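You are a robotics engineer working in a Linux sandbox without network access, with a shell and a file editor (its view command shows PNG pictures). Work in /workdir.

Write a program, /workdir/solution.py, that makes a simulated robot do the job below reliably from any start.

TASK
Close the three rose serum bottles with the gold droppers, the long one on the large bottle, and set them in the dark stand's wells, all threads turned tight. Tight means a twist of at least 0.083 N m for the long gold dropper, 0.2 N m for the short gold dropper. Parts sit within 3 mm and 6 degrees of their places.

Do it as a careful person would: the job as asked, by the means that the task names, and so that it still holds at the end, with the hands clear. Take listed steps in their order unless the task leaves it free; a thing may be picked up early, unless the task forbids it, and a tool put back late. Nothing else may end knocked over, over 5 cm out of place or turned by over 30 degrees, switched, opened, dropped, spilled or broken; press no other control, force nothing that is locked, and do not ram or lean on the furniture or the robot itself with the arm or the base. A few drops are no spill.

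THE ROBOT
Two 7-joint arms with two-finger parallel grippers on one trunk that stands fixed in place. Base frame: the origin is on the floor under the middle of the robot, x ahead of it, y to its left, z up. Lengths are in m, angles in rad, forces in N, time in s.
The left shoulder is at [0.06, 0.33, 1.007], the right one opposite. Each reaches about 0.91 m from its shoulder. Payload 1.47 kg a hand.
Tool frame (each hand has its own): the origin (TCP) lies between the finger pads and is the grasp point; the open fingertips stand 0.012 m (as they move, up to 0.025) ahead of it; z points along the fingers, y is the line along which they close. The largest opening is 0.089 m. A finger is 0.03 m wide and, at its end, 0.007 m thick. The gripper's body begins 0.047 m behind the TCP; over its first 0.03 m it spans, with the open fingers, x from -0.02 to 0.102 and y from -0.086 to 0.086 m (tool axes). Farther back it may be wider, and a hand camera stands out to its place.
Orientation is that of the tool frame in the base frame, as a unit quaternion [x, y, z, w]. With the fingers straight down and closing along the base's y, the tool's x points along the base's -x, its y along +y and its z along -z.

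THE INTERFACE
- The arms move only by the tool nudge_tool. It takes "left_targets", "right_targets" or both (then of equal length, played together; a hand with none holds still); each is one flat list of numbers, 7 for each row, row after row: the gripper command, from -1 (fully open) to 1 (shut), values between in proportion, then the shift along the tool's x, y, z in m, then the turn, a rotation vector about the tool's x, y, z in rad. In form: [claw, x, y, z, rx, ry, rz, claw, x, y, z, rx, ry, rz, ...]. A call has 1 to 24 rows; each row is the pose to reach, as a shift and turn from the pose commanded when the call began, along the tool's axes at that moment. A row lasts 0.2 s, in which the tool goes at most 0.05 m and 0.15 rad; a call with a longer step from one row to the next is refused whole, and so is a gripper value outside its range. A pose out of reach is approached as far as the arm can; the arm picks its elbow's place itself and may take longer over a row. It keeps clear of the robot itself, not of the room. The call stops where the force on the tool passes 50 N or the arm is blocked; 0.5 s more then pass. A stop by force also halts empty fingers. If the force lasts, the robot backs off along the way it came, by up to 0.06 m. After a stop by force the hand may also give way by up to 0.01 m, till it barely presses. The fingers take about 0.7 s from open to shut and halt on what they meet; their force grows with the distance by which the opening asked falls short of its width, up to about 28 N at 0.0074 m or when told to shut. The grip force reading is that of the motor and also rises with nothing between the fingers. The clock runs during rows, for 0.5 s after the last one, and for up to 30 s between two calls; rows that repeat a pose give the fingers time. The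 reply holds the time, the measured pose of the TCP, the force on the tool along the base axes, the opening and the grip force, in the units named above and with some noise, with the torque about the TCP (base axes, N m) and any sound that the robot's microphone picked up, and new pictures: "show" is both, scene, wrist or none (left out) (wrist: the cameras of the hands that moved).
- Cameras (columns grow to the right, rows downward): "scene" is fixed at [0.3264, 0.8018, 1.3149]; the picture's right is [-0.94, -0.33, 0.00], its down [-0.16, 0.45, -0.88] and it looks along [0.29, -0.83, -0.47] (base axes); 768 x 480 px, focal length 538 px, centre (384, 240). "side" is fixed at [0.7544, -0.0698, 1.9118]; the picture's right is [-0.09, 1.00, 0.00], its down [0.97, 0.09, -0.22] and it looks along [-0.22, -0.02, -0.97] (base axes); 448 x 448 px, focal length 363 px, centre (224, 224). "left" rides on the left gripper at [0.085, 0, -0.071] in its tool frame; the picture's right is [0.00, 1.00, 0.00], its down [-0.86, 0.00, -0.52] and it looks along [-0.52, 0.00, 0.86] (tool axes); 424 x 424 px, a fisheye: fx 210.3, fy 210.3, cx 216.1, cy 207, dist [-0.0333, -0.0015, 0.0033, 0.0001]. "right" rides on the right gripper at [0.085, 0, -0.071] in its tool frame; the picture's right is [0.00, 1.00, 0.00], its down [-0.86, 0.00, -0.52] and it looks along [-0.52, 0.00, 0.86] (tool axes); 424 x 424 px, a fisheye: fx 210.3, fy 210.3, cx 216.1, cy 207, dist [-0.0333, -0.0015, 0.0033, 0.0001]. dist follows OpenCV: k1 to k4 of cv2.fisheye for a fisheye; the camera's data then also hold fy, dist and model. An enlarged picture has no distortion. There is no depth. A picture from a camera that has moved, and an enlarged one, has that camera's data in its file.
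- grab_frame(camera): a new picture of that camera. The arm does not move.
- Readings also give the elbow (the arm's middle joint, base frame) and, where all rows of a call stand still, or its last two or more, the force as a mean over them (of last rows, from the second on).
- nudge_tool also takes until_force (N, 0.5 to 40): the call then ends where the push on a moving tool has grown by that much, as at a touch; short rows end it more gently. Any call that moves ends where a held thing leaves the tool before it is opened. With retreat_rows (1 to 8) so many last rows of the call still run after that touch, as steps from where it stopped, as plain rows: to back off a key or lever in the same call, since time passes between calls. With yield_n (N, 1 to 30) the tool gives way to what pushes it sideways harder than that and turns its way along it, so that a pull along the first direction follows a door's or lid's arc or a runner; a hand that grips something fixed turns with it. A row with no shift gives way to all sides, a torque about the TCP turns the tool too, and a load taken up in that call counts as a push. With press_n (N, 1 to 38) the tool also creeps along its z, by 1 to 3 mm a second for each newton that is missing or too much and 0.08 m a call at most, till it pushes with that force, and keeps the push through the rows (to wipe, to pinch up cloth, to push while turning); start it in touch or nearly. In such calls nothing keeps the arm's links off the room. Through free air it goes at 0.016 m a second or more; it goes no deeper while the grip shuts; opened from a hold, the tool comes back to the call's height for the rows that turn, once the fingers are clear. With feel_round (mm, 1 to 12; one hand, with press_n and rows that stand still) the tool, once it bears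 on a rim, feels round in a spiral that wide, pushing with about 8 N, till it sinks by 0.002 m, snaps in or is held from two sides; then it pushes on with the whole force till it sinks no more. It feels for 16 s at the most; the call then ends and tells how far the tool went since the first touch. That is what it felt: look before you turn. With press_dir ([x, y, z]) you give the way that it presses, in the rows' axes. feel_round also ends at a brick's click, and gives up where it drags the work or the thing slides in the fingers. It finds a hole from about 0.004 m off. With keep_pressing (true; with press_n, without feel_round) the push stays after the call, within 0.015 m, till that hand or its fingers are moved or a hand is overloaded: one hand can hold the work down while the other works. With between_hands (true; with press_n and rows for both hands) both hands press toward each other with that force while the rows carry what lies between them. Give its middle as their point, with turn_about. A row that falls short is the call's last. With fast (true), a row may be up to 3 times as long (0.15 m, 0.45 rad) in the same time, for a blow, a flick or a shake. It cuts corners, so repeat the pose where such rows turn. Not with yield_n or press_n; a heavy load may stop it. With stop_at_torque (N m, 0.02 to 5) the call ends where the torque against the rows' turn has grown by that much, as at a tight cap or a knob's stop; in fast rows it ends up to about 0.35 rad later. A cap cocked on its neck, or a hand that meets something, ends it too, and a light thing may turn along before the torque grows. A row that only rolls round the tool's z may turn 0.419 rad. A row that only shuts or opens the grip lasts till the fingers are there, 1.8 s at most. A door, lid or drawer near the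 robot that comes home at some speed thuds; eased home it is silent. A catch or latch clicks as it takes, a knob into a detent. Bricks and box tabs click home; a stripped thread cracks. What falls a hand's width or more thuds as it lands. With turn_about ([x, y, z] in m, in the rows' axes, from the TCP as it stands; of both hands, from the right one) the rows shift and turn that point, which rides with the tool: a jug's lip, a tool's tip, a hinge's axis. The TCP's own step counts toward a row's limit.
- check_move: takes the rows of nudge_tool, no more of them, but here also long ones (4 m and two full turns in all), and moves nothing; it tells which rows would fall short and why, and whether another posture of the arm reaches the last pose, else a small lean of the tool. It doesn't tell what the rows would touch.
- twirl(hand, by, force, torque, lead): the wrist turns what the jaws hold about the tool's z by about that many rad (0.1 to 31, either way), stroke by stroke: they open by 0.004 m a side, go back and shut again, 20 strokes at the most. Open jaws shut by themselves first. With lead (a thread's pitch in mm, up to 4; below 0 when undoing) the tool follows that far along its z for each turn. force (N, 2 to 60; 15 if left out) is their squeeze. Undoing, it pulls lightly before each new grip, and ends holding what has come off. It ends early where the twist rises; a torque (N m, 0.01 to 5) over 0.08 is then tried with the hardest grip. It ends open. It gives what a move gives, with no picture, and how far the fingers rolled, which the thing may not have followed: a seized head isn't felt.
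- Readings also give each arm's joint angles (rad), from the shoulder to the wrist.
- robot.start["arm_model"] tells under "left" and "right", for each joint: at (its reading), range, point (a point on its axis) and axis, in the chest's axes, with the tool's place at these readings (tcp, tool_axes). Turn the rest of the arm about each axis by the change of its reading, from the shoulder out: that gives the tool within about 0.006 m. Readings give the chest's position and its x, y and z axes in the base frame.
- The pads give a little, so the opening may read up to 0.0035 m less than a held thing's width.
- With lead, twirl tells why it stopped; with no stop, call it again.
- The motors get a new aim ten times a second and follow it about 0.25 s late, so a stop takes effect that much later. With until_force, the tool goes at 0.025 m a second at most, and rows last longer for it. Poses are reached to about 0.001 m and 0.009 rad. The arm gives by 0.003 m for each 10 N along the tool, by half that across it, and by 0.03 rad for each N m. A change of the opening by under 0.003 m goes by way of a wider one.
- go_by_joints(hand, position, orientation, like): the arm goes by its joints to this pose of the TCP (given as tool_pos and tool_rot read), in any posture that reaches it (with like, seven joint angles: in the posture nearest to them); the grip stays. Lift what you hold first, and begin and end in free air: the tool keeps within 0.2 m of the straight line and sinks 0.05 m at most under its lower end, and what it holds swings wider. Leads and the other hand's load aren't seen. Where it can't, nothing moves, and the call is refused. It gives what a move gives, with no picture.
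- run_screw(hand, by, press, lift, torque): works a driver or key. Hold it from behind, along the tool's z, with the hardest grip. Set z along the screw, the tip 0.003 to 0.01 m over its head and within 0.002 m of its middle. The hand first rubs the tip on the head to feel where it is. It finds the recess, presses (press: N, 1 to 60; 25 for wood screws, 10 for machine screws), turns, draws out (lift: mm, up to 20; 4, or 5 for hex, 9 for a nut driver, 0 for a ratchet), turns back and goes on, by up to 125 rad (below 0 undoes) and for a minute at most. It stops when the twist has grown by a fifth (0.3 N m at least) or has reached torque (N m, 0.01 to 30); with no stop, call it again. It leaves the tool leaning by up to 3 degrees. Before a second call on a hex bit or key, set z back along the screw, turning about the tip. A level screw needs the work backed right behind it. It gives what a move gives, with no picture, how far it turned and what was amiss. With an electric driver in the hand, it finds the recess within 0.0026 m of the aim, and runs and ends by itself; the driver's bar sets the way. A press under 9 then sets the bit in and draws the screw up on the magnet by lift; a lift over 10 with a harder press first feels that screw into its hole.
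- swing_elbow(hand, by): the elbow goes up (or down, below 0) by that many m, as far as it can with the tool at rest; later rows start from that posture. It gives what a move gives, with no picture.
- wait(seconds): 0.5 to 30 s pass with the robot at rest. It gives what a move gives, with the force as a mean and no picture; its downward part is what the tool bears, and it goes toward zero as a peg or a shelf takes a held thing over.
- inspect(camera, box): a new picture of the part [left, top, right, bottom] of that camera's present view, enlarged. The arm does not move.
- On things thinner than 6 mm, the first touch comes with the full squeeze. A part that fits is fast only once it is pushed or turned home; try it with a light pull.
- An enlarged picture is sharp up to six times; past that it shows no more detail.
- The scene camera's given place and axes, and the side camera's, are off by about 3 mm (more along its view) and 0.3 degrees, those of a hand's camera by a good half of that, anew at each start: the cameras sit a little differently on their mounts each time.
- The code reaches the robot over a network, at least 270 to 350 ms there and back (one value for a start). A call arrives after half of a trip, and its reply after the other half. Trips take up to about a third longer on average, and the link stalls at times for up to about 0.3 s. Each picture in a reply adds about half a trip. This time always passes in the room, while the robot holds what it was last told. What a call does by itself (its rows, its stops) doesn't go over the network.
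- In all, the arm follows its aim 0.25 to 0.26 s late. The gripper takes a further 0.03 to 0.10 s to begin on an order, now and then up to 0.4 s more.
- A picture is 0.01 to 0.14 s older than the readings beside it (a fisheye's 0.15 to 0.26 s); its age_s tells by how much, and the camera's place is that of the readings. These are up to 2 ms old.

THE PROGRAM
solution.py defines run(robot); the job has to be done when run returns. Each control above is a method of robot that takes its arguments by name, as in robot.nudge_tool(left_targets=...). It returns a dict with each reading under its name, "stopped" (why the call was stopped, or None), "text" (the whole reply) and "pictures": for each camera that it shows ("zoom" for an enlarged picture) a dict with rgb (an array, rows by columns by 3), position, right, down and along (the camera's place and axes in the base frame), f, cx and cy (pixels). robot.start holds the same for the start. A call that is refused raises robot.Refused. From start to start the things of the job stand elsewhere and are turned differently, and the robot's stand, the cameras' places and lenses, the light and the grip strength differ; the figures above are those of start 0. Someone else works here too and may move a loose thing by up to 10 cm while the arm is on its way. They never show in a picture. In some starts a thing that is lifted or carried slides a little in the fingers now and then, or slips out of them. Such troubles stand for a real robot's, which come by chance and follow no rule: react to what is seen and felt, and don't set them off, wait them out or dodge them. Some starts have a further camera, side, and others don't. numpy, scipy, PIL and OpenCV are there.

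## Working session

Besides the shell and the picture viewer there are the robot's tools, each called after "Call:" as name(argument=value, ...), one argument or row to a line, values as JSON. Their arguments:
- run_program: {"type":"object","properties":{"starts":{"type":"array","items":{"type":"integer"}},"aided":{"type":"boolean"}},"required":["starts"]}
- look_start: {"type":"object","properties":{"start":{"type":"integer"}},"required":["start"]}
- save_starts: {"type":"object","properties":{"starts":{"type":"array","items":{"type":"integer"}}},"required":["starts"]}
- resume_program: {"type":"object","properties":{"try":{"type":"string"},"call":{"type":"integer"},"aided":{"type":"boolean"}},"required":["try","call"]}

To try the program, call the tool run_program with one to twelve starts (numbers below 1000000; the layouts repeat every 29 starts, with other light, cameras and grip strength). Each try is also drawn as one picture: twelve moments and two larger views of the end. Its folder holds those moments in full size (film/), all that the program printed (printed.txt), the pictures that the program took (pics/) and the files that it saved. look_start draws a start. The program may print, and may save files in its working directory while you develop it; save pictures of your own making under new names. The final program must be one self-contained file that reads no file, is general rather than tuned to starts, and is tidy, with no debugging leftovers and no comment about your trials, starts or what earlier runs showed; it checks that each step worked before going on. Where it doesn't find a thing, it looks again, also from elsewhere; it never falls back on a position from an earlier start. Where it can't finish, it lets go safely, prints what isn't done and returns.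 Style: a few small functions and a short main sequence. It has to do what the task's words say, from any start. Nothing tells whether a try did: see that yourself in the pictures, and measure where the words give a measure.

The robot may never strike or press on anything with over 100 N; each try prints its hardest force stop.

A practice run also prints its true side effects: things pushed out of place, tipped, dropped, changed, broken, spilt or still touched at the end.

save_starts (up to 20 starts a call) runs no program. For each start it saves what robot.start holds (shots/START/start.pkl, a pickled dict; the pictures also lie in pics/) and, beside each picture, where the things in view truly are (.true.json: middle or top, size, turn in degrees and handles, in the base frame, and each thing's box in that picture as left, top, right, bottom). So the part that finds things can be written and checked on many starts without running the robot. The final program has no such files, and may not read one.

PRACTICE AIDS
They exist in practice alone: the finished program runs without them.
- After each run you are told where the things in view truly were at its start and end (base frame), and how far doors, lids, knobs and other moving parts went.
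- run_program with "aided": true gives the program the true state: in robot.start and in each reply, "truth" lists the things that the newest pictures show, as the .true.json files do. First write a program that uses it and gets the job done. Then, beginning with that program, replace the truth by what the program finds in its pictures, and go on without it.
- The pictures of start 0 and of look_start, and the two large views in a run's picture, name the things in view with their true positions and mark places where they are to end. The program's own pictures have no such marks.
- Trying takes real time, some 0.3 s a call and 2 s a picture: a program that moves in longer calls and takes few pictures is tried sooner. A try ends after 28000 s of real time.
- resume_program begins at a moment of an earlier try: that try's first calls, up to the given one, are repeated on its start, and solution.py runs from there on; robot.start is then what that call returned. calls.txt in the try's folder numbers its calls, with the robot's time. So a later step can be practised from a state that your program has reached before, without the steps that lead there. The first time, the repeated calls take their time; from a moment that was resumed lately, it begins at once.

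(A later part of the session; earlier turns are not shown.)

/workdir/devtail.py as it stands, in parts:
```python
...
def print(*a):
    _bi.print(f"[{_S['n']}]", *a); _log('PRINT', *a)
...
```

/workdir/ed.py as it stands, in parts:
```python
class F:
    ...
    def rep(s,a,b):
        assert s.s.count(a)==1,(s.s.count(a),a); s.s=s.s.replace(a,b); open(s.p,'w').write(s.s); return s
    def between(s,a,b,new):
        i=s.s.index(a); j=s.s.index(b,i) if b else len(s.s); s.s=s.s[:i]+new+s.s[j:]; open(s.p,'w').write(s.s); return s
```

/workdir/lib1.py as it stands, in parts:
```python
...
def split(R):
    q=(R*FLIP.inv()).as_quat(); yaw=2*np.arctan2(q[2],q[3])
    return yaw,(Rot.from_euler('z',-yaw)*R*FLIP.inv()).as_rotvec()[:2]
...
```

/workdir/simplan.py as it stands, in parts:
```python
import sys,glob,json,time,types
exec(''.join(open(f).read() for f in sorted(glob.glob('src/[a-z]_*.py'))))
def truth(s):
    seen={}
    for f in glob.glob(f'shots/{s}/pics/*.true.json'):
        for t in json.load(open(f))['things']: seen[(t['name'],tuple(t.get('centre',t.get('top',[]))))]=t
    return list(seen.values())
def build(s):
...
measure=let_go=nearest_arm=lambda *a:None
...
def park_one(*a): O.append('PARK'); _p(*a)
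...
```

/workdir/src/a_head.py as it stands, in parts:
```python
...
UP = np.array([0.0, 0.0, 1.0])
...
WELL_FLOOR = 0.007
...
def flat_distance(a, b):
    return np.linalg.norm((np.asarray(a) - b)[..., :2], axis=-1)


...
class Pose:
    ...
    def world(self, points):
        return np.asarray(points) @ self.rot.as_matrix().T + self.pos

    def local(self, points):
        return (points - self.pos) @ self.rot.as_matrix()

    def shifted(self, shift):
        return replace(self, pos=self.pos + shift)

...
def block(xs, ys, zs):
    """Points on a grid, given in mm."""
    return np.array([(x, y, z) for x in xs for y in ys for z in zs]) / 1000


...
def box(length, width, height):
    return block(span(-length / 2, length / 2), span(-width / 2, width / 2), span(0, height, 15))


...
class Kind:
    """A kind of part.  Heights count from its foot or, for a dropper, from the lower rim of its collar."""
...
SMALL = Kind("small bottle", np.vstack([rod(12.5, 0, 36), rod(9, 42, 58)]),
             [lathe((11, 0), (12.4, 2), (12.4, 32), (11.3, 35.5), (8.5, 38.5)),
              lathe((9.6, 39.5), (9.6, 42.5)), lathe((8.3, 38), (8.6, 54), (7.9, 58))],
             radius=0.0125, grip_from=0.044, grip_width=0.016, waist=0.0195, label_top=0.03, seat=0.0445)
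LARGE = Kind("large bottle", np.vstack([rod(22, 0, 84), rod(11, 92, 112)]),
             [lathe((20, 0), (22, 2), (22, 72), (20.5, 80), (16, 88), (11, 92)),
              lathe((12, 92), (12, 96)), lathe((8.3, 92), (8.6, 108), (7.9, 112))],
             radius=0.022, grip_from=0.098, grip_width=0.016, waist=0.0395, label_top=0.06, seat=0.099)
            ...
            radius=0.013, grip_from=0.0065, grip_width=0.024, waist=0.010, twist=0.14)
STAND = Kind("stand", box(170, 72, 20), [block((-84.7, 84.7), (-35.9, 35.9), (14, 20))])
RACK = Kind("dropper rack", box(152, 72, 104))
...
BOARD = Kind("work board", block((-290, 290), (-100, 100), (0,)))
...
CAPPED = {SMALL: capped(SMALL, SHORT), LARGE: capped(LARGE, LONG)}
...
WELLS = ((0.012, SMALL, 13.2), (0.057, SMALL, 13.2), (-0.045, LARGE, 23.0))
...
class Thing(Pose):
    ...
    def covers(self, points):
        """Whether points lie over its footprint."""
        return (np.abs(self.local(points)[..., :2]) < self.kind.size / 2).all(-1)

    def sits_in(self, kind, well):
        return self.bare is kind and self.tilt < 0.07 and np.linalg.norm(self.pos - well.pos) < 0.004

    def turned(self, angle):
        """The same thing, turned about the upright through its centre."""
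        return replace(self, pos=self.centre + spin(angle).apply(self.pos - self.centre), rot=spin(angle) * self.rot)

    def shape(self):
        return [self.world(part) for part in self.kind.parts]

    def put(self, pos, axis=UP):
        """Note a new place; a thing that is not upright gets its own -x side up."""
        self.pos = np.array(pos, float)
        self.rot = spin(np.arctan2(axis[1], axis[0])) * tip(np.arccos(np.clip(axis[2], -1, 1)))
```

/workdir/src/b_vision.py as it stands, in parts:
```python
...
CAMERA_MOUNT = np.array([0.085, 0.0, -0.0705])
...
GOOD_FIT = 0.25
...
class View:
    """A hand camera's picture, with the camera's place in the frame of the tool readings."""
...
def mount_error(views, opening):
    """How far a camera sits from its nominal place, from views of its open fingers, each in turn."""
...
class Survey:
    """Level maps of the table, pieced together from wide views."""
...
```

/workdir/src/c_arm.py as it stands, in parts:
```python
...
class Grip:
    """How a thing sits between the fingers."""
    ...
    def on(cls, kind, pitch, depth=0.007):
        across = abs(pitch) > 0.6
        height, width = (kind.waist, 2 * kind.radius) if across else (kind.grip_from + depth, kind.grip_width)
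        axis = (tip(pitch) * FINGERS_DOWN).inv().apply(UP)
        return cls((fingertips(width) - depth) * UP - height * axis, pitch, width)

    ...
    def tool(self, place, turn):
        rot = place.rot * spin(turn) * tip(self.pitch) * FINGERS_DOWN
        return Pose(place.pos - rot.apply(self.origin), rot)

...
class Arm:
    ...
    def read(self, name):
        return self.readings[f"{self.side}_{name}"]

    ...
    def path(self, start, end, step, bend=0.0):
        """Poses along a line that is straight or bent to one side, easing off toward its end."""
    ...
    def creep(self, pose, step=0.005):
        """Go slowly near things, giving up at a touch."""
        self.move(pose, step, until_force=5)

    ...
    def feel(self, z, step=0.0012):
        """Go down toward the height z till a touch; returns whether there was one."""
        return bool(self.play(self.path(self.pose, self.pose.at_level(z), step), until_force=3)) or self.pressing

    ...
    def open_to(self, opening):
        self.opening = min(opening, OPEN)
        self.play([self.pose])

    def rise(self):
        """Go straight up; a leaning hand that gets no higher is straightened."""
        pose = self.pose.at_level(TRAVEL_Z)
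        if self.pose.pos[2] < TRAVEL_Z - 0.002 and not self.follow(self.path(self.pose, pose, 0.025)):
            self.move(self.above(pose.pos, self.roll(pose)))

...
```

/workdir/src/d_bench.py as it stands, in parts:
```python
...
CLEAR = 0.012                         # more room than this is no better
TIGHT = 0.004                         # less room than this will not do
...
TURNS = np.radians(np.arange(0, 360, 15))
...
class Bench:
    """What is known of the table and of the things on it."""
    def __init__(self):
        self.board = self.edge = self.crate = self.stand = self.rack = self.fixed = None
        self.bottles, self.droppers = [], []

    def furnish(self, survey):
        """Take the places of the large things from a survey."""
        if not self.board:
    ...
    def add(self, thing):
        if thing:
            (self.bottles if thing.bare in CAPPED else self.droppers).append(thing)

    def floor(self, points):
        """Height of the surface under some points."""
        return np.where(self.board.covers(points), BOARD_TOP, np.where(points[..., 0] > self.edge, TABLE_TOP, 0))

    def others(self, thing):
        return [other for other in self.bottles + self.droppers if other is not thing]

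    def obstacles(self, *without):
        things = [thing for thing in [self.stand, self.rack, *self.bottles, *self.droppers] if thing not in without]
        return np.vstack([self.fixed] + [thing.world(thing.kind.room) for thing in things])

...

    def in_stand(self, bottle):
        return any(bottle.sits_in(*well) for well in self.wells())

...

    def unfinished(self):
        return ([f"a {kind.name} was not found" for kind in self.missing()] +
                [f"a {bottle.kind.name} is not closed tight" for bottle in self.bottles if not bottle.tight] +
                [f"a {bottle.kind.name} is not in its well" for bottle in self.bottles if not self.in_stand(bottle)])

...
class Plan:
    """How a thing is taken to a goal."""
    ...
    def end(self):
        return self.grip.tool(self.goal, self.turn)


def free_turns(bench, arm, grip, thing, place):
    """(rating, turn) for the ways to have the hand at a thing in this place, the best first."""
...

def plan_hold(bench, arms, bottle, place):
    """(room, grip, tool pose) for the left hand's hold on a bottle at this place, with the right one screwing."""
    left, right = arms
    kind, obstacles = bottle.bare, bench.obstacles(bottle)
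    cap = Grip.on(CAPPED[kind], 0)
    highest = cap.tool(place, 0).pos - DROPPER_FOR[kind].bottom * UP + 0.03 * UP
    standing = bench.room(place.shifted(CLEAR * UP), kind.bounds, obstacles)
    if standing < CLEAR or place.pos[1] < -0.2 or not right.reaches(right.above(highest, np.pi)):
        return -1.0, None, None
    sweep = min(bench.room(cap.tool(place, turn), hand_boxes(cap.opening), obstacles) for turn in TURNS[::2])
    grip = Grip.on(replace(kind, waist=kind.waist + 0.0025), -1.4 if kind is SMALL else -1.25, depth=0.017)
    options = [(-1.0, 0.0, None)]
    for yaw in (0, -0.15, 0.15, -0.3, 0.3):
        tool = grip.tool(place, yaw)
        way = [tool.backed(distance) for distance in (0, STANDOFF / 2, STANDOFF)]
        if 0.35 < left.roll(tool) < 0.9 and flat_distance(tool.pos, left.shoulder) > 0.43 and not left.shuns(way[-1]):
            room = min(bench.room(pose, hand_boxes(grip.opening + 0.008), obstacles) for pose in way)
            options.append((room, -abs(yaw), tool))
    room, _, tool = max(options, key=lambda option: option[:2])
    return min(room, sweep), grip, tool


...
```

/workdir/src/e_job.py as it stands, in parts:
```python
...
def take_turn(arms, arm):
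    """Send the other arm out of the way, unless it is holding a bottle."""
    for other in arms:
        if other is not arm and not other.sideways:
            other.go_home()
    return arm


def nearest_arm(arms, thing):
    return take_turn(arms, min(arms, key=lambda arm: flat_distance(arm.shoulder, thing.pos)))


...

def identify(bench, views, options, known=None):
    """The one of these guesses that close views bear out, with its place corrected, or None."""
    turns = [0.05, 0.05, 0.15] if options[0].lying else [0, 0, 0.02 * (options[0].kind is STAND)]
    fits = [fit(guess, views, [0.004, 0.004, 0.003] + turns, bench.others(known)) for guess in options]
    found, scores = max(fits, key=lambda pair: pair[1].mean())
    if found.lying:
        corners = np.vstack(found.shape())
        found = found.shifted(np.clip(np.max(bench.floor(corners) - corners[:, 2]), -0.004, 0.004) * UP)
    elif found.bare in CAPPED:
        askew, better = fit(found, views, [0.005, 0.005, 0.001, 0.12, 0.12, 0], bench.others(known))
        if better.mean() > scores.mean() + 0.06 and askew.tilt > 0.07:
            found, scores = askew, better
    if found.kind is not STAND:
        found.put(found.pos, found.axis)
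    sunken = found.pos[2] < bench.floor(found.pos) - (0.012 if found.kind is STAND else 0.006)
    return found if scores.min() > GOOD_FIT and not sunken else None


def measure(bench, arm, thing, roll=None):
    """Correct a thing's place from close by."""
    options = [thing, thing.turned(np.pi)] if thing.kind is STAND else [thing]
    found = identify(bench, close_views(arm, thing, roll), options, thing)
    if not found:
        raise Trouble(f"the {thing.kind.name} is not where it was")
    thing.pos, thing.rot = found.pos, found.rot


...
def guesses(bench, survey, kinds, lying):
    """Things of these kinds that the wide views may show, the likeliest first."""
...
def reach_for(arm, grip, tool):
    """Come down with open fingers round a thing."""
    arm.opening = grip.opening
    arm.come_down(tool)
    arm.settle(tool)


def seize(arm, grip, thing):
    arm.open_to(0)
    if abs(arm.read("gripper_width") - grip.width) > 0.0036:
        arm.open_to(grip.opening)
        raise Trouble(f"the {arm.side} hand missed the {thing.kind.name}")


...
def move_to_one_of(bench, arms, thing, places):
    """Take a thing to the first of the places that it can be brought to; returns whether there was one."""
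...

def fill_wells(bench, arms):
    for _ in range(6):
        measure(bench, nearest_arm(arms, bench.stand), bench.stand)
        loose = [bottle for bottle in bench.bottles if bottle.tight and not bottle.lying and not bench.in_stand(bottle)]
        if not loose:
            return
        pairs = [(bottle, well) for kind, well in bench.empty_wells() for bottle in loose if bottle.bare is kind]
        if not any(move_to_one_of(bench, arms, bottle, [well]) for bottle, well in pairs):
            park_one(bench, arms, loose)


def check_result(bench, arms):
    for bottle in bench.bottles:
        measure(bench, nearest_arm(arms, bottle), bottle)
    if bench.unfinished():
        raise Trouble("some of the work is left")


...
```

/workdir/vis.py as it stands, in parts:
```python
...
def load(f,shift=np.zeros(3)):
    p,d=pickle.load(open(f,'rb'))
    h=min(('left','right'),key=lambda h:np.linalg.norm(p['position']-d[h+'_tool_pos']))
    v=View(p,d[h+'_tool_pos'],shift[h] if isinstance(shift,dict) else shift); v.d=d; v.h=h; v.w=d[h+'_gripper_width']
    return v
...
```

```bash
cd /workdir && cat > t.py <<'E'
import sys
sys.argv=['x']
exec(open('simplan.py').read().split("if __name__")[0])
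for s in range(29):
    b=build(s); st=b.stand
    loc=lambda p:b.board.local(p)[:2]
    ins=lambda p:(BOARD.size/2-np.abs(loc(p))).min()*1000
    c=st.world(block((-85,85),(-36,36),(0,)))
    T=[t for t in truth(s) if t['name'].startswith('dark')][0]
    print(s,'z %.3f'%st.pos[2],'tilt',T['tilt'],'centre in %.0f'%ins(st.pos),'wells in',[round(ins(st.world([x,0,0]))) for x,_,_ in WELLS],'corners',[round(ins(p)) for p in c],'loc',(loc(st.pos)*1000).round(), 'yaw',round(T['yaw']), 'xy', st.pos[:2])
E
python t.py
```

```text
0 z 0.763 tilt 0 centre in 13 wells in [25, 69, -32] corners [-75, -70, 57, 71] loc [277.   1.] yaw -95 xy [0.682 0.311]
1 z 0.763 tilt 0 centre in 61 wells in [53, 21, 93] corners [53, 96, 27, -24] loc [ 25. -39.] yaw -42 xy [0.653 0.086]
2 z 0.763 tilt 0 centre in 87 wells in [75, 30, 68] corners [29, 27, 1, 3] loc [-40.  13.] yaw -179 xy [ 0.662 -0.075]
3 z 0.763 tilt 0 centre in 80 wells in [71, 36, 85] corners [76, 31, -9, 37] loc [74. 20.] yaw -142 xy [0.536 0.157]
4 z 0.763 tilt 0 centre in 84 wells in [81, 70, 95] corners [69, 61, 28, 98] loc [-17. -16.] yaw 73 xy [ 0.584 -0.036]
5 z 0.763 tilt 0 centre in 75 wells in [76, 84, 68] corners [26, 97, 52, 77] loc [  6. -25.] yaw 98 xy [ 0.628 -0.08 ]
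6 z 0.763 tilt 0 centre in 80 wells in [75, 56, 99] corners [52, 83, 76, 11] loc [51. 20.] yaw 117 xy [0.586 0.179]
7 z 0.763 tilt 0 centre in 44 wells in [44, 45, 34] corners [-7, -6, 81, 9] loc [-211.   56.] yaw 90 xy [ 0.551 -0.076]
8 z 0.763 tilt 0 centre in 51 wells in [47, 31, 67] corners [85, 48, 54, -13] loc [73. 49.] yaw 111 xy [0.609 0.169]
9 z 0.763 tilt 0 centre in 73 wells in [85, 71, 29] corners [-3, -17, 36, 51] loc [ 32. -27.] yaw -171 xy [0.695 0.055]
10 z 0.763 tilt 0 centre in 29 wells in [32, 42, 19] corners [45, -25, 83, 13] loc [ 28. -71.] yaw -101 xy [0.728 0.084]
11 z 0.763 tilt 0 centre in 46 wells in [46, 46, 46] corners [82, 10, 82, 10] loc [-75.  54.] yaw 90 xy [ 0.471 -0.128]
12 z 0.763 tilt 0 centre in 82 wells in [83, 86, 79] corners [88, 40, 76, 52] loc [ 50. -18.] yaw -96 xy [0.692 0.134]
13 z 0.763 tilt 0 centre in 75 wells in [74, 68, 80] corners [79, 50, 100, 29] loc [-10.  25.] yaw 94 xy [0.542 0.097]
14 z 0.763 tilt 0 centre in 28 wells in [26, 18, 36] corners [8, 27, -22, 49] loc [185.  72.] yaw -101 xy [0.592 0.152]
15 z 0.763 tilt 0 centre in 97 wells in [85, 40, 58] corners [15, 21, 15, 9] loc [22. -3.] yaw -5 xy [ 0.668 -0.028]
16 z 0.763 tilt 0 centre in 71 wells in [82, 79, 31] corners [-21, 13, 71, 37] loc [-32. -29.] yaw 151 xy [0.638 0.056]
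17 z 0.763 tilt 0 centre in 43 wells in [42, 40, 45] corners [11, 25, 2, 74] loc [182.  57.] yaw -95 xy [0.516 0.193]
18 z 0.763 tilt 0 centre in 99 wells in [89, 44, 54] corners [15, 13, 15, 17] loc [37.  1.] yaw 3 xy [0.675 0.12 ]
19 z 0.755 tilt 0 centre in -70 wells in [-69, -65, -74] corners [-113, -41, -98, -27] loc [-360.  -26.] yaw 6 xy [ 0.645 -0.317]
20 z 0.763 tilt 0 centre in 37 wells in [46, 17, 3] corners [-4, -51, 25, -29] loc [253. -46.] yaw -49 xy [0.601 0.349]
21 z 0.763 tilt 0 centre in 17 wells in [18, 24, 12] corners [-29, 42, -8, 51] loc [-159.   83.] yaw -83 xy [ 0.592 -0.22 ]
22 z 0.763 tilt 0 centre in 51 wells in [51, 51, 51] corners [87, 15, 87, 15] loc [ -5. -49.] yaw -89 xy [0.679 0.035]
23 z 0.763 tilt 0 centre in 97 wells in [94, 58, 61] corners [7, 50, 57, 14] loc [49. -3.] yaw 144 xy [0.571 0.121]
24 z 0.763 tilt 0 centre in 57 wells in [49, 17, 88] corners [90, 58, -28, 24] loc [ 61. -43.] yaw 48 xy [0.705 0.042]
25 z 0.763 tilt 0 centre in 94 wells in [82, 38, 63] corners [15, 33, 20, 2] loc [-22.   6.] yaw 163 xy [0.613 0.067]
26 z 0.763 tilt 0 centre in 50 wells in [50, 50, 50] corners [86, 14, 86, 14] loc [ -4. -50.] yaw -88 xy [ 0.669 -0.057]
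27 z 0.763 tilt 0 centre in 53 wells in [55, 66, 42] corners [-3, 67, 38, 92] loc [ 57. -47.] yaw 105 xy [0.657 0.263]
28 z 0.763 tilt 0 centre in 51 wells in [51, 51, 51] corners [87, 15, 87, 15] loc [ -5. -49.] yaw -90 xy [0.585 0.185]
```

```bash
cd /workdir && cp -r src old/src_020 && cat ed.py && cat runs/020_start58/pics/006_zoom.json | head -c 900; echo; awk '$2>1170 && $2<1420' runs/020_start58/calls.txt | grep -n "inspect\|grab" | tr '\n' ';' | cut -c1-1800; ls runs/020_start58/pics/*.png | sed 's/.*\///' | awk -F_ '$1>440 && $1<700' | tr '\n' ' ' | cut -c1-1500
```

```text
class F:
    def __init__(s,p): s.p=p if '/' in p or p.endswith('.py') else __import__('glob').glob(f'/workdir/src/{p}_*.py')[0]; s.s=open(s.p).read()
    def rep(s,a,b):
        assert s.s.count(a)==1,(s.s.count(a),a); s.s=s.s.replace(a,b); open(s.p,'w').write(s.s); return s
    def between(s,a,b,new):
        i=s.s.index(a); j=s.s.index(b,i) if b else len(s.s); s.s=s.s[:i]+new+s.s[j:]; open(s.p,'w').write(s.s); return s
{"position": [0.5524, 0.2556, 1.051], "right": [-0.9998, -0.0208, -0.0017], "down": [-0.0186, 0.8553, 0.5178], "along": [-0.0093, 0.5177, -0.8555], "f": 743.9, "cx": 598.1, "cy": -78.7, "age_s": 0.192}
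2:489 1171.2 s inspect;4:491 1175.6 s inspect;6:493 1179.1 s inspect;8:495 1183.4 s inspect;14:501 1195.7 s inspect;16:503 1198.3 s inspect;21:508 1205.0 s inspect;30:517 1220.7 s inspect;32:519 1225.0 s inspect;34:521 1227.1 s inspect;36:523 1231.5 s inspect;38:525 1233.5 s inspect;40:527 1237.9 s inspect;42:529 1240.5 s inspect;44:531 1245.0 s inspect;47:534 1252.6 s grab_frame;49:536 1255.2 s grab_frame;51:538 1257.9 s grab_frame;54:541 1265.4 s grab_frame;56:543 1268.6 s grab_frame;61:548 1281.9 s grab_frame;63:550 1284.4 s grab_frame;65:552 1287.2 s grab_frame;68:555 1294.7 s grab_frame;70:557 1297.9 s grab_frame;72:559 1305.5 s inspect;74:561 1309.9 s inspect;77:564 1321.3 s inspect;79:566 1325.7 s inspect;81:568 1328.3 s inspect;83:570 1332.5 s inspect;85:572 1334.8 s inspect;87:574 1338.9 s inspect;89:576 1343.0 s grab_frame;91:578 1345.8 s grab_frame;93:580 1348.5 s grab_frame;96:583 1356.0 s grab_frame;98:585 1359.2 s grab_frame;103:590 1372.6 s grab_frame;105:592 1375.1 s grab_frame;107:594 1377.9 s grab_frame;110:597 1385.2 s grab_frame;112:599 1388.4 s grab_frame;114:601 1396.5 s inspect;116:603 1400.8 s inspect;120:607 1412.0 s grab_frame;122:609 1414.7 s grab_frame;124:611 1417.5 s grab_frame;
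441_zoom.png 443_zoom.png 446_zoom.png 448_zoom.png 451_zoom.png 453_zoom.png 461_zoom.png 463_zoom.png 468_zoom.png 475_zoom.png 477_zoom.png 479_zoom.png 481_zoom.png 483_zoom.png 485_zoom.png 493_zoom.png 495_zoom.png 500_zoom.png 510_zoom.png 512_zoom.png 514_zoom.png 516_zoom.png 518_zoom.png 520_zoom.png 528_zoom.png 530_zoom.png 533_zoom.png 539_zoom.png 542_zoom.png 544_zoom.png 546_zoom.png 548_zoom.png 550_zoom.png 556_zoom.png 558_zoom.png 563_zoom.png 572_zoom.png 574_zoom.png 576_zoom.png 579_zoom.png 581_zoom.png 583_zoom.png 585_zoom.png 587_zoom.png 590_left.png 592_left.png 594_left.png 597_left.png 599_left.png 604_right.png 606_right.png 608_right.png 611_right.png 614_right.png 616_zoom.png 618_zoom.png 621_zoom.png 623_zoom.png 625_zoom.png 627_zoom.png 629_zoom.png 631_zoom.png 633_left.png 635_left.png 637_left.png 640_left.png 642_left.png 648_right.png 650_right.png 652_right.png 655_right.png 657_right.png 659_zoom.png 661_zoom.png 665_left.png 667_left.png 669_left.png 672_left.png 674_left.png 680_right.png 682_right.png 684_right.png 687_right.png 689_right.png 691_zoom.png 693_zoom.png 696_zoom.png 698_zoom.png 
```

```bash
cd /workdir && cat > t.py <<'E'
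import cv2,numpy as np
ns=[539,542,544,546,548,550,556,558,563,572,574,576,579,581,583,585,587,616,618,621,623,625,627,629,631,659,661]
ims=[]
for n in ns:
    im=cv2.resize(cv2.imread(f'runs/020_start58/pics/{n}_zoom.png'),(170,170)); cv2.putText(im,str(n),(3,15),0,.5,(0,255,255),1); ims.append(im)
cv2.imwrite('v/m.png',np.vstack([np.hstack(ims[i:i+9]) for i in range(0,27,9)]))
E
python t.py
```

```text
(no output)
```

View /workdir/v/m.png

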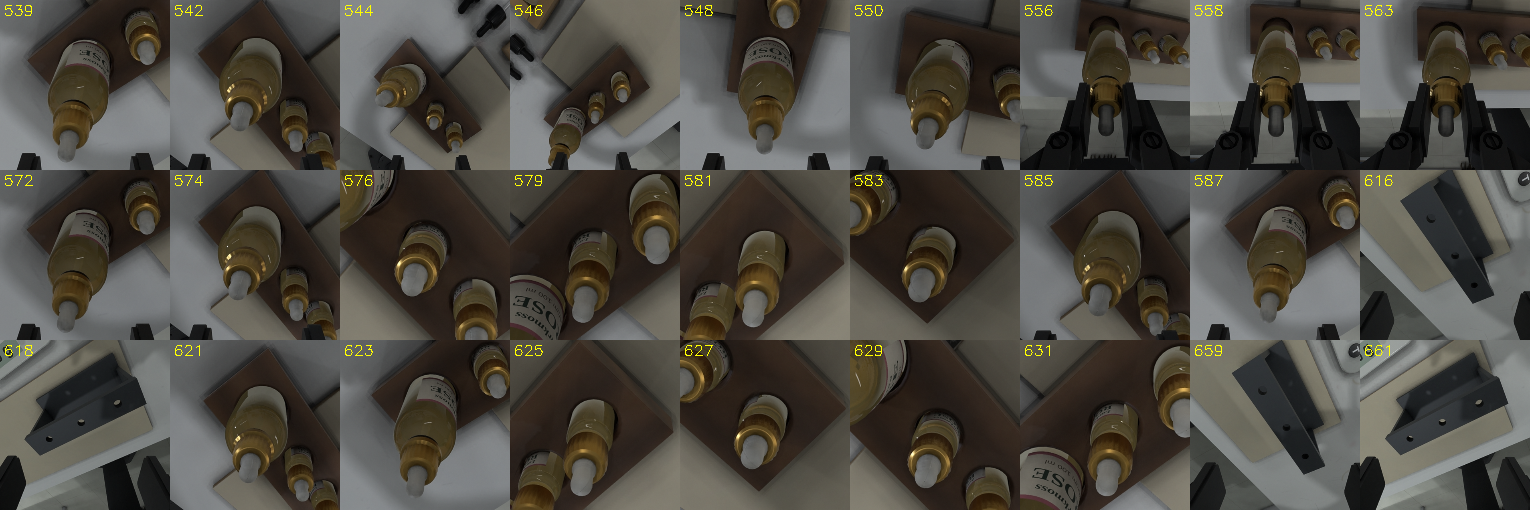

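```bash
cd /workdir && cat > t.py <<'E'
from ed import F
a=F('a')
a.rep('''STAND = Kind("stand", box(170, 72, 20), [block((-84.7, 84.7), (-35.9, 35.9), (14, 20))])''',
'''STAND = Kind("stand", box(170, 72, 20), [block((-84.7, 84.7), (-35.9, 35.9), (14, 20))],
             grip_from=0.007, grip_width=0.072)''')
a.rep('''    def sits_in(self, kind, well):
        return self.bare is kind and self.tilt < 0.07 and np.linalg.norm(self.pos - well.pos) < 0.004

''','')
d=F('d')
d.rep('''        self.bottles, self.droppers = [], []

    def furnish''','''        self.bottles, self.droppers = [], []
        self.leeway = 0.04            # how far the stand may still be shifted

    def furnish''')
d.between('    def in_stand(self, bottle):','    def unfinished','''    def sits_in(self, bottle, kind, well):
        straight = np.linalg.norm(bottle.axis - self.stand.axis) < 0.07
        return bottle.bare is kind and straight and np.linalg.norm(bottle.pos - well.pos) < 0.004

    def in_stand(self, bottle):
        return any(self.sits_in(bottle, *well) for well in self.wells())

    def empty_wells(self):
        return [well for well in self.wells() if not any(self.sits_in(bottle, *well) for bottle in self.bottles)]

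    def loose(self):
        """The closed bottles that have yet to go into their wells."""
        return [bottle for bottle in self.bottles if bottle.tight and not bottle.lying and not self.in_stand(bottle)]

    def overhang(self):
        """The shift, within the leeway, that brings the wells of a stand on the board over the board."""
        wells = self.board.local(np.array([well.pos for _, well in self.wells()]))[:, :2]
        limit = BOARD.size / 2 - 0.01
        shift = np.minimum(limit - wells.max(0), 0) - np.minimum(limit + wells.min(0), 0)
        shift *= self.board.covers(self.stand.pos) * min(1, self.leeway / (np.linalg.norm(shift) + 1e-9))
        return self.board.rot.apply([*shift, 0])

''')
d.rep('''def plan_hold(bench, arms, bottle, place):''','''def plan_shift(bench, arms):
    """A plan for shifting an empty stand that might tip off the board when filled, or None."""
    stand, goal = bench.stand, bench.stand.shifted(bench.overhang())
    empty = not any(stand.covers(bottle.pos) for bottle in bench.bottles)
    room = bench.room(goal.shifted(CLEAR * UP), STAND.bounds, bench.obstacles(stand))
    if empty and room > TIGHT and flat_distance(goal.pos, stand.pos) > 0.009:
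        for pitch, arm, turn in product(np.radians((0, 10, 20)), arms, TURNS[::12]):
            grip = Grip.on(STAND, pitch)
            if all(turn in dict(map(reversed, free_turns(bench, arm, grip, stand, place))) for place in (stand, goal)):
                return Plan(arm, stand, grip, grip.tool(stand, turn), goal, turn)


def plan_hold(bench, arms, bottle, place):''')
e=F('e')
e.rep('''    elif found.bare in CAPPED:
        askew, better = fit(found, views, [0.005, 0.005, 0.001, 0.12, 0.12, 0], bench.others(known))''',
'''    elif found.bare in CAPPED or found.kind is STAND:
        askew, better = fit(found, views, [0.005, 0.005, 0.001, 0.12, 0.12, 0], bench.others(known))''')
e.between('def fill_wells','def check_result','''def steady_stand(bench, arms):
    """Shift the stand a little farther onto the board if a well overhangs its edge."""
    plan = plan_shift(bench, arms)
    if plan:
        arm, stand = take_turn(arms, plan.arm), bench.stand
        reach_for(arm, plan.grip, plan.pick)
        seize(arm, plan.grip, stand)
        bench.leeway -= flat_distance(plan.goal.pos, stand.pos)
        for pose in (plan.pick, plan.end):
            arm.creep(pose.shifted(0.003 * UP))
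        arm.feel(plan.end.pos[2] - 0.002)
        arm.open_to(plan.grip.opening)
        arm.rise()
        stand.pos = plan.goal.pos
        measure(bench, arm, stand)


def fill_wells(bench, arms):
    for _ in range(6):
        if bench.loose():
            measure(bench, nearest_arm(arms, bench.stand), bench.stand)
            steady_stand(bench, arms)
        if not bench.loose():
            return
        pairs = [(bottle, well) for kind, well in bench.empty_wells() for bottle in bench.loose() if bottle.bare is kind]
        if not any(move_to_one_of(bench, arms, bottle, [well]) for bottle, well in pairs):
            park_one(bench, arms, bench.loose())


''')
E
python t.py && cat > off58.py <<'E'
import sys,glob,json,types
exec(''.join(open(f).read() for f in sorted(glob.glob('src/[a-z]_*.py'))))
np.set_printoptions(precision=4,suppress=True)
R='runs/020_start58/pics/'
def view(n,mount=CAMERA_MOUNT):
    f=glob.glob(f'{R}{n:03d}_*.json')[0]; p=json.load(open(f)); p['rgb']=cv2.imread(f[:-4]+'png')[...,::-1]
    v=View(p,np.zeros(3),mount); tcp=np.array(p['position'])-v.tool.apply([.085,0,-.071]); return View(p,tcp,mount)
m=CAMERA_MOUNT+mount_error([view(n) for n in (6,7,11,12)],.0889); print(m)
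sys.argv=['x']; src=open('simplan.py').read(); exec(src[src.index('def truth'):src.index('rob=')])
b=build(0); b.droppers=[]; st=b.stand
b.bottles=[Thing(st.world([x,0,WELL_FLOOR]),kind=CAPPED[k],tight=True) for x,k,_ in WELLS]
_fit=fit
def fit(*a):
    t,s=_fit(*a); print('    fit',t.kind.name,t.pos,'tilt %.3f'%t.tilt,s.round(2)); return t,s
def meas(th,ns):
    f=identify(b,[view(n,m) for n in ns],[th,th.turned(np.pi)] if th.kind is STAND else [th],th)
    print(th.kind.name,ns,f and (f.pos,f.axis))
    if f: th.pos,th.rot=f.pos,f.rot
meas(b.bottles[2],(539,542)); meas(st,(544,546)); print([b.in_stand(x) for x in b.bottles])
meas(b.bottles[0],(576,579)); meas(b.bottles[1],(581,583)); meas(b.bottles[2],(585,587))
print([b.in_stand(x) for x in b.bottles],[(x.pos-w.pos)*1000 for x,(k,w) in zip(b.bottles,b.wells())])
meas(st,(544,546))
print([b.in_stand(x) for x in b.bottles],[(x.pos-w.pos)*1000 for x,(k,w) in zip(b.bottles,b.wells())])
E
python off58.py
```

```text
[ 0.0855  0.0008 -0.0715]
    fit large bottle [0.687  0.3702 0.7628] tilt 0.000 [0.2  0.28]
    fit large bottle [0.6861 0.3584 0.766 ] tilt 0.104 [0.58 0.52]
large bottle (539, 542) (array([0.6861, 0.3584, 0.766 ]), array([0.0143, 0.1029, 0.9946]))
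    fit stand [0.6818 0.3137 0.7605] tilt 0.000 [0.39 0.41]
    fit stand [0.6833 0.3128 0.7663] tilt 0.000 [0.24 0.19]
    fit stand [0.6821 0.3128 0.7627] tilt 0.077 [0.42 0.42]
stand (544, 546) (array([0.6818, 0.3137, 0.7605]), array([0., 0., 1.]))
[True, True, False]
    fit small bottle [0.6827 0.3077 0.7714] tilt 0.000 [0.31 0.37]
    fit small bottle [0.682  0.3014 0.7718] tilt 0.102 [0.48 0.5 ]
small bottle (576, 579) (array([0.682 , 0.3014, 0.7718]), array([0.0087, 0.1011, 0.9948]))
    fit small bottle [0.6794 0.264  0.7763] tilt 0.000 [0.39 0.32]
    fit small bottle [0.6784 0.2581 0.7765] tilt 0.098 [0.52 0.47]
small bottle (581, 583) (array([0.6784, 0.2581, 0.7765]), array([0.0137, 0.0964, 0.9952]))
    fit large bottle [0.6853 0.3593 0.7657] tilt 0.104 [0.52 0.58]
    fit large bottle [0.6853 0.3591 0.7657] tilt 0.106 [0.53 0.58]
large bottle (585, 587) (array([0.6853, 0.3593, 0.7657]), array([0.0143, 0.1029, 0.9946]))
[False, False, False] [array([ 1.4851, -0.3107,  4.281 ]), array([2.5742, 1.1011, 9.015 ]), array([-1.1927,  0.8807, -1.7932])]
    fit stand [0.6817 0.3137 0.7604] tilt 0.000 [0.39 0.41]
    fit stand [0.6833 0.3122 0.7669] tilt 0.000 [0.26 0.2 ]
    fit stand [0.6821 0.3128 0.7627] tilt 0.078 [0.42 0.42]
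stand (544, 546) (array([0.6817, 0.3137, 0.7604]), array([0., 0., 1.]))
[False, False, False] [array([ 1.5303, -0.3318,  4.3204]), array([2.627 , 1.0792, 9.0544]), array([-1.1571,  0.8605, -1.7538])]
```

```bash
cd /workdir && ls runs/020_start58/pics/*.png | sed 's/.*\///; s/.png//' | sort -n | awk -F_ '$1>=690' | sed 's/_zoom/z/; s/_left/L/; s/_right/R/' | tr '\n' ' ' | cut -c1-900; echo; cat > t.py <<'E'
src=open('off58.py').read(); exec(src[:src.index('meas(b.bottles[2],(539')])
fit=_fit
mr=CAMERA_MOUNT+mount_error([view(n) for n in (17,18,22,23)],.0889) if glob.glob(R+'022_*') else CAMERA_MOUNT
for L,Rr in (((590,592,594,597,599),(604,606,608,611,614)),((633,635,637,640,642),(648,650,652,655,657)),((665,667,669,672,674),(680,682,684,687,689))):
    s=Survey([view(n,m) for n in L]+[view(n,mr) for n in Rr]); st=s.stand(); print(st.pos,np.degrees(st.rot.as_rotvec()))
E
python t.py
```

```text
691z 693z 696z 698z 701L 703L 705L 708L 710L 715R 717R 719R 722R 724R 726z 728z 731z 733z 735z 737z 739z 741z 743L 745L 747L 750L 752L 758R 760R 762R 765R 767R 769z 771z 775z 777z 779z 781z 784L 786L 788L 792L 794L 799R 801R 803R 806R 808R 810z 812z 815z 817z 819z 821z 823z 825z 827L 829L 831L 835L 837L 841R 843R 845R 848R 850R 852z 854z 857L 859L 861L 864L 866L 871R 874R 876R 879R 881R 883z 885z 889z 891z 894L 896L 898L 901L 903L 908R 910R 912R 915R 917R 920z 922z 925z 927z 929z 931z 933z 935z 937L 939L 941L 944L 946L 950R 952R 954R 957R 959R 961z 963z 967z 969z 971z 973z 976L 978L 980L 983L 985L 990R 992R 994R 997R 999R 1001z 1003z 1007z 1009z 1011z 1013z 1016z 1018z 1020L 1022L 1024L 1027L 1029L 1034R 1036R 1038R 1041R 1043R 1045z 1047z 1050L 1052L 1054L 1057L 1059L 1064R 1067R 1069R 1072R 1074R 1076z 1078z 1081z 1083z 1086L 1088L 1090L 1093L 1095L 1100R 1102R 1104R 1107R 1109R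 1111z 

[ 0.0855  0.0008 -0.0715]
[0.6834 0.3129 0.7604] [ 0.     0.    85.461]
[0.6827 0.3128 0.7602] [ 0.      0.     85.3811]
[0.6825 0.3126 0.7621] [ 0.      0.     85.3286]<string>:408: RuntimeWarning: All-NaN slice encountered
<string>:448: RuntimeWarning: All-NaN slice encountered
```

```bash
cd /workdir && cat > t.py <<'E'
src=open('off58.py').read(); exec(src[:src.index('meas(b.bottles[2],(539')])
warnings.simplefilter('ignore')
ns=[696,698,731,733,735,737,739,741,775,777,779,781,815,817,819,821,823,825]
ims=[]
for n in ns:
    im=cv2.resize(cv2.imread(f'runs/020_start58/pics/{n}_zoom.png'),(170,170)); cv2.putText(im,str(n),(3,15),0,.5,(0,255,255),1); ims.append(im)
cv2.imwrite('v/m.png',np.vstack([np.hstack(ims[i:i+9]) for i in range(0,18,9)]))
mr=CAMERA_MOUNT+mount_error([view(n) for n in (17,18,22,23)],.0889) if glob.glob(R+'022_*') else CAMERA_MOUNT
s=Survey([view(n,m) for n in (590,592,594,597,599)]+[view(n,mr) for n in (604,606,608,611,614)])
b=Bench(); f2=fit; fit=_fit; b.furnish(s); G=guesses(b,s,{SMALL,LARGE},False); fit=f2
for g in G: print(g.kind.name,g.pos)
for g,ns in zip([x for x in G if x.kind is LARGE][:1],((621,623),)):
    f=identify(b,[view(n,m) for n in ns],[g,replace(g,kind=CAPPED[g.kind])]); print(f and (f.pos,f.axis,f.kind is f.bare))
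E
python t.py
```

```text
[ 0.0855  0.0008 -0.0715]
large bottle [0.686  0.3661 0.7639]
small bottle [0.6794 0.258  0.7699]
small bottle [0.6857 0.3061 0.7594]
large bottle [0.7952 0.1537 0.7621]
small bottle [0.6928 0.3925 0.7722]
    fit large bottle [0.6865 0.3663 0.767 ] tilt 0.000 [0.39 0.35]
    fit large bottle [0.6869 0.3713 0.7647] tilt 0.000 [0.3 0.3]
    fit large bottle [0.6698 0.3652 0.7691] tilt 0.236 [0.32 0.44]
(array([0.6865, 0.3663, 0.767 ]), array([0., 0., 1.]), True)
```

View /workdir/v/m.png

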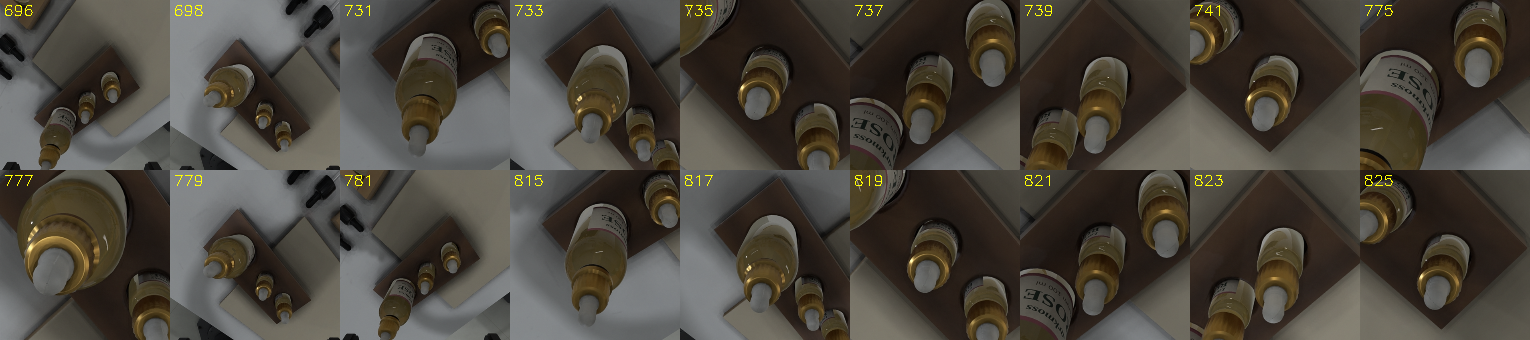

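```bash
cd /workdir && cat > t.py <<'E'
from ed import F
e=F('e')
e.between('def identify(','def measure(','''def fit_closely(guess, views, others):
    """A guess fitted to close views, and its scores.  A standing bottle may turn out to lean."""
    turns = [0.05, 0.05, 0.15] if guess.lying else [0, 0, 0.02 * (guess.kind is STAND)]
    found, scores = fit(guess, views, [0.004, 0.004, 0.003] + turns, others)
    if found.bare in CAPPED and not found.lying:
        askew, better = fit(found, views, [0.005, 0.005, 0.001, 0.12, 0.12, 0], others)
        if better.mean() > scores.mean() + 0.06 and askew.tilt > 0.07:
            return askew, better
    return found, scores


def identify(bench, views, options, known=None):
    """The one of these guesses that close views bear out, with its place corrected, or None."""
    fits = [fit_closely(guess, views, bench.others(known)) for guess in options]
    found, scores = max(fits, key=lambda pair: pair[1].mean())
    if found.lying:
        corners = np.vstack(found.shape())
        found = found.shifted(np.clip(np.max(bench.floor(corners) - corners[:, 2]), -0.004, 0.004) * UP)
    if found.kind is not STAND:
        found.put(found.pos, found.axis)
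    sunken = found.pos[2] < bench.floor(found.pos) - (0.012 if found.kind is STAND else 0.006)
    return found if scores.min() > GOOD_FIT and not sunken else None


''')
d=F('d')
d.between('    def sits_in(self','    def in_stand','''    def sits_in(self, bottle, kind, well):
        """Whether a bottle is down in a well.  A stand with a well beyond the board's edge may tip with its load."""
        slack = 3 if np.ptp([self.floor(hole.pos) for _, hole in self.wells()]) else 1
        apart = np.linalg.norm(bottle.pos - well.pos)
        return bottle.bare is kind and bottle.tilt < 0.07 * slack and apart < 0.004 * slack

''')
E
python t.py && cat > t.py <<'E'
src=open('off58.py').read(); exec(src[:src.index('meas(b.bottles[2],(539')])
warnings.simplefilter('ignore')
mr=CAMERA_MOUNT+mount_error([view(n) for n in (17,18,22,23)],.0889) if glob.glob(R+'022_*') else CAMERA_MOUNT
s=Survey([view(n,m) for n in (590,592,594,597,599)]+[view(n,mr) for n in (604,606,608,611,614)])
b=Bench(); f2=fit; fit=_fit; b.furnish(s); G=guesses(b,s,{SMALL,LARGE},False); fit=f2
for g,ns in zip(G,((621,623),(625,627),(629,631))):
    f=identify(b,[view(n,m) for n in ns],[g,replace(g,kind=CAPPED[g.kind])]); print(f and (f.pos,f.axis,'bare',f.kind is f.bare)); b.add(f)
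print([b.in_stand(x) for x in b.bottles]); meas(b.stand,(696,698)); print([b.in_stand(x) for x in b.bottles], b.overhang())
E
python t.py; ls runs/011_start35/*.pkl | wc -l; ls runs/013_start1/*.pkl | head -30 | xargs -n1 basename | tr '\n' ' '; grep -m14 FIT runs/013_start1/log.txt | cut -c1-150
```

```text
[ 0.0855  0.0008 -0.0715]
    fit large bottle [0.6865 0.3663 0.767 ] tilt 0.000 [0.39 0.35]
    fit large bottle [0.6698 0.3652 0.7691] tilt 0.236 [0.32 0.44]
    fit large bottle [0.6869 0.3713 0.7647] tilt 0.000 [0.3 0.3]
    fit large bottle [0.6855 0.3589 0.7659] tilt 0.105 [0.53 0.58]
(array([0.6855, 0.3589, 0.7659]), array([0.0127, 0.1037, 0.9945]), 'bare', False)
    fit small bottle [0.6789 0.2587 0.7656] tilt 0.000 [0.18 0.1 ]
    fit small bottle [0.6686 0.2658 0.7699] tilt 0.307 [0.27 0.17]
    fit small bottle [0.6791 0.2639 0.7761] tilt 0.000 [0.35 0.32]
    fit small bottle [0.6784 0.2582 0.7766] tilt 0.096 [0.49 0.46]
(array([0.6784, 0.2582, 0.7766]), array([0.0118, 0.0951, 0.9954]), 'bare', False)
    fit small bottle [0.6829 0.3082 0.7486] tilt 0.000 [0.12 0.12]
    fit small bottle [0.677  0.2962 0.7527] tilt 0.257 [0.26 0.16]
    fit small bottle [0.6821 0.3076 0.7702] tilt 0.000 [0.28 0.35]
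    fit small bottle [0.6819 0.3011 0.7724] tilt 0.104 [0.49 0.51]
(array([0.6819, 0.3011, 0.7724]), array([0.0111, 0.1034, 0.9946]), 'bare', False)
[False, False, False]
    fit stand [0.6829 0.3117 0.7649] tilt 0.000 [0.18 0.23]
    fit stand [0.6817 0.3136 0.7599] tilt 0.000 [0.42 0.39]
stand (696, 698) (array([0.6817, 0.3136, 0.7599]), array([0., 0., 1.]))
[True, True, True] [-0.0007 -0.04    0.    ]
77
d009_001_mount.pkl d017_002_mount.pkl d042_003_wide.pkl d046_004_fit.pkl d046_005_fit.pkl d046_006_fit.pkl d046_007_fit.pkl d046_008_fit.pkl d046_009_fit.pkl d051_010_fit.pkl d051_011_fit.pkl d051_012_fit.pkl d056_013_fit.pkl d056_014_fit.pkl d056_015_fit.pkl d060_016_fit.pkl d060_017_fit.pkl d060_018_fit.pkl d064_019_fit.pkl d064_020_fit.pkl d104_021_wide.pkl d108_022_fit.pkl d108_023_fit.pkl d108_024_fit.pkl d108_025_fit.pkl d108_026_fit.pkl d108_027_fit.pkl d113_028_fit.pkl d113_029_fit.pkl d113_030_fit.pkl    FIT SHORT [ 0.664  -0.1866  0.8663] moved [ 1.5 -0.7 -0.7] tilt 0.0 sc [0.66 0.62] err [ 0.   0.4 -0.7] true [0.664, -0.187, 0.857] tilt 0 yaw -87.
   FIT LONG [ 0.6642 -0.1866  0.8642] moved [ 1.7 -0.6 -2.8] tilt 0.0 sc [0.36 0.34] err [  3.2 -47.6  -2.8] true [0.661, -0.139, 0.831] tilt 0 yaw -8
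   FIT SHORT [ 0.6613 -0.1391  0.8693] moved [ 1.3 -1.1  2.3] tilt 0.0 sc [0.39 0.39] err [-2.7 47.9  2.3] true [0.664, -0.187, 0.857] tilt 0 yaw -87.
   FIT LONG [ 0.6614 -0.139   0.8664] moved [ 1.4 -1.  -0.6] tilt 0.0 sc [0.65 0.67] err [ 0.4  0.  -0.6] true [0.661, -0.139, 0.831] tilt 0 yaw -87.0
   FIT SHORT [ 0.6589 -0.0911  0.8667] moved [ 1.4 -1.  -0.3] tilt 0.0 sc [0.6  0.66] err [-0.1 -0.1 -0.3] true [0.659, -0.091, 0.857] tilt 0 yaw -87.
   FIT LONG [ 0.6591 -0.0909  0.8649] moved [ 1.6 -0.8 -2.1] tilt 0.0 sc [0.34 0.34] err [-1.9 48.1 -2.1] true [0.661, -0.139, 0.831] tilt 0 yaw -87.0
   FIT LARGE [0.6635 0.3223 0.7632] moved [ 0.4 -0.   1.4] tilt 0.0 sc [0.53 0.41] err [-0.5  0.3  0.2] true [0.664, 0.322, 0.819] tilt 0 yaw -57.0 d0
   FIT CLARGE [0.663  0.3225 0.761 ] moved [-0.1  0.2 -0.8] tilt 0.0 sc [0.2  0.18] err [-1.   0.5 -2. ] true [0.664, 0.322, 0.819] tilt 0 yaw -57.0 d
   FIT LARGE [0.6624 0.3237 0.7631] moved [-1.1  1.5 -0. ] tilt 1.1 sc [0.54 0.43] err [-0.9  0.9  0.1] true [0.664, 0.322, 0.819] tilt 0 yaw -57.0 d0
   FIT SMALL [ 0.5309 -0.0244  0.7639] moved [-0.9 -0.4  5.4] tilt 0.0 sc [0.53 0.46] err [-0.1  0.6  0.9] true [0.531, -0.025, 0.792] tilt 0 yaw 133.
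   FIT CSMALL [ 0.5306 -0.0245  0.7552] moved [-1.2 -0.5 -3.3] tilt 0.0 sc [0.27 0.29] err [-0.4  0.5 -7.8] true [0.531, -0.025, 0.792] tilt 0 yaw 133
   FIT SMALL [ 0.5304 -0.0235  0.7638] moved [-0.5  0.9 -0.1] tilt 1.2 sc [0.53 0.49] err [-0.3  1.   0.8] true [0.531, -0.025, 0.792] tilt 0 yaw 133.
   FIT SMALL [ 0.6085 -0.0342  0.7637] moved [-0.1  0.2  2. ] tilt 0.0 sc [0.49 0.5 ] err [-0.5  0.8  0.7] true [0.609, -0.035, 0.792] tilt 0 yaw 13.0
   FIT CSMALL [ 0.6084 -0.0343  0.7543] moved [-0.2  0.2 -7.4] tilt 0.0 sc [0.26 0.24] err [-0.6  0.7 -8.7] true [0.609, -0.035, 0.792] tilt 0 yaw 13.
```

```bash
cd /workdir && cat > t.py <<'E'
import sys,glob,pickle,collections,os
exec(''.join(open(f).read() for f in sorted(glob.glob('src/[a-z]_*.py'))))
warnings.simplefilter('ignore')
K=dict(SMALL=SMALL,LARGE=LARGE,CSMALL=CAPPED[SMALL],CLARGE=CAPPED[LARGE])
def unpack(p):
    lens,tcp,m=p; lens=dict(lens); lens['rgb']=cv2.imdecode(lens['rgb'],1); return View(lens,tcp,m)
part=int(sys.argv[1]); n=0; margins=[]
for R in sorted(glob.glob('runs/01[1-9]_*'))[part::2]:
    G=collections.defaultdict(list)
    for f in sorted(glob.glob(R+'/d*_fit.pkl'),key=lambda f:int(f.split('_')[-2])): G[os.path.basename(f).split('_')[0]].append(f)
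    for k,fs in G.items():
        if len(fs)!=3: continue
        D=[pickle.load(open(f,'rb')) for f in fs[:2]]
        if D[0]['kind'] not in('SMALL','LARGE') or D[1]['kind']!='C'+D[0]['kind']: continue
        views=[unpack(p) for p in D[0]['views']]
        old=int(np.argmax([d['scores'].mean() for d in D])); 
        R2=[fit_closely(Thing(d['pos'],d['rot'],K[d['kind']]),views,[]) for d in D]
        sc=[r[1].mean() for r in R2]; new=int(np.argmax(sc)); n+=1
        if D[old]['scores'].min()>GOOD_FIT: margins.append(sc[old]-sc[1-old])
        if new!=old and (R2[new][1].min()>GOOD_FIT or D[old]['scores'].min()>GOOD_FIT): print(R,k,D[0]['kind'],'old',[d['scores'].round(2) for d in D],'new',[(r[1].round(2),round(r[0].tilt,2)) for r in R2],flush=True)
print(n,np.sort(margins)[:12].round(2))
E
(timeout 560 python t.py 0 > v/r0.txt & timeout 560 python t.py 1 > v/r1.txt; wait); cat v/r0.txt v/r1.txt
```

```text
125 [0.15 0.15 0.16 0.17 0.17 0.17 0.18 0.18 0.18 0.18 0.18 0.18]
172 [0.11 0.12 0.17 0.17 0.17 0.18 0.18 0.18 0.18 0.18 0.18 0.19]
```

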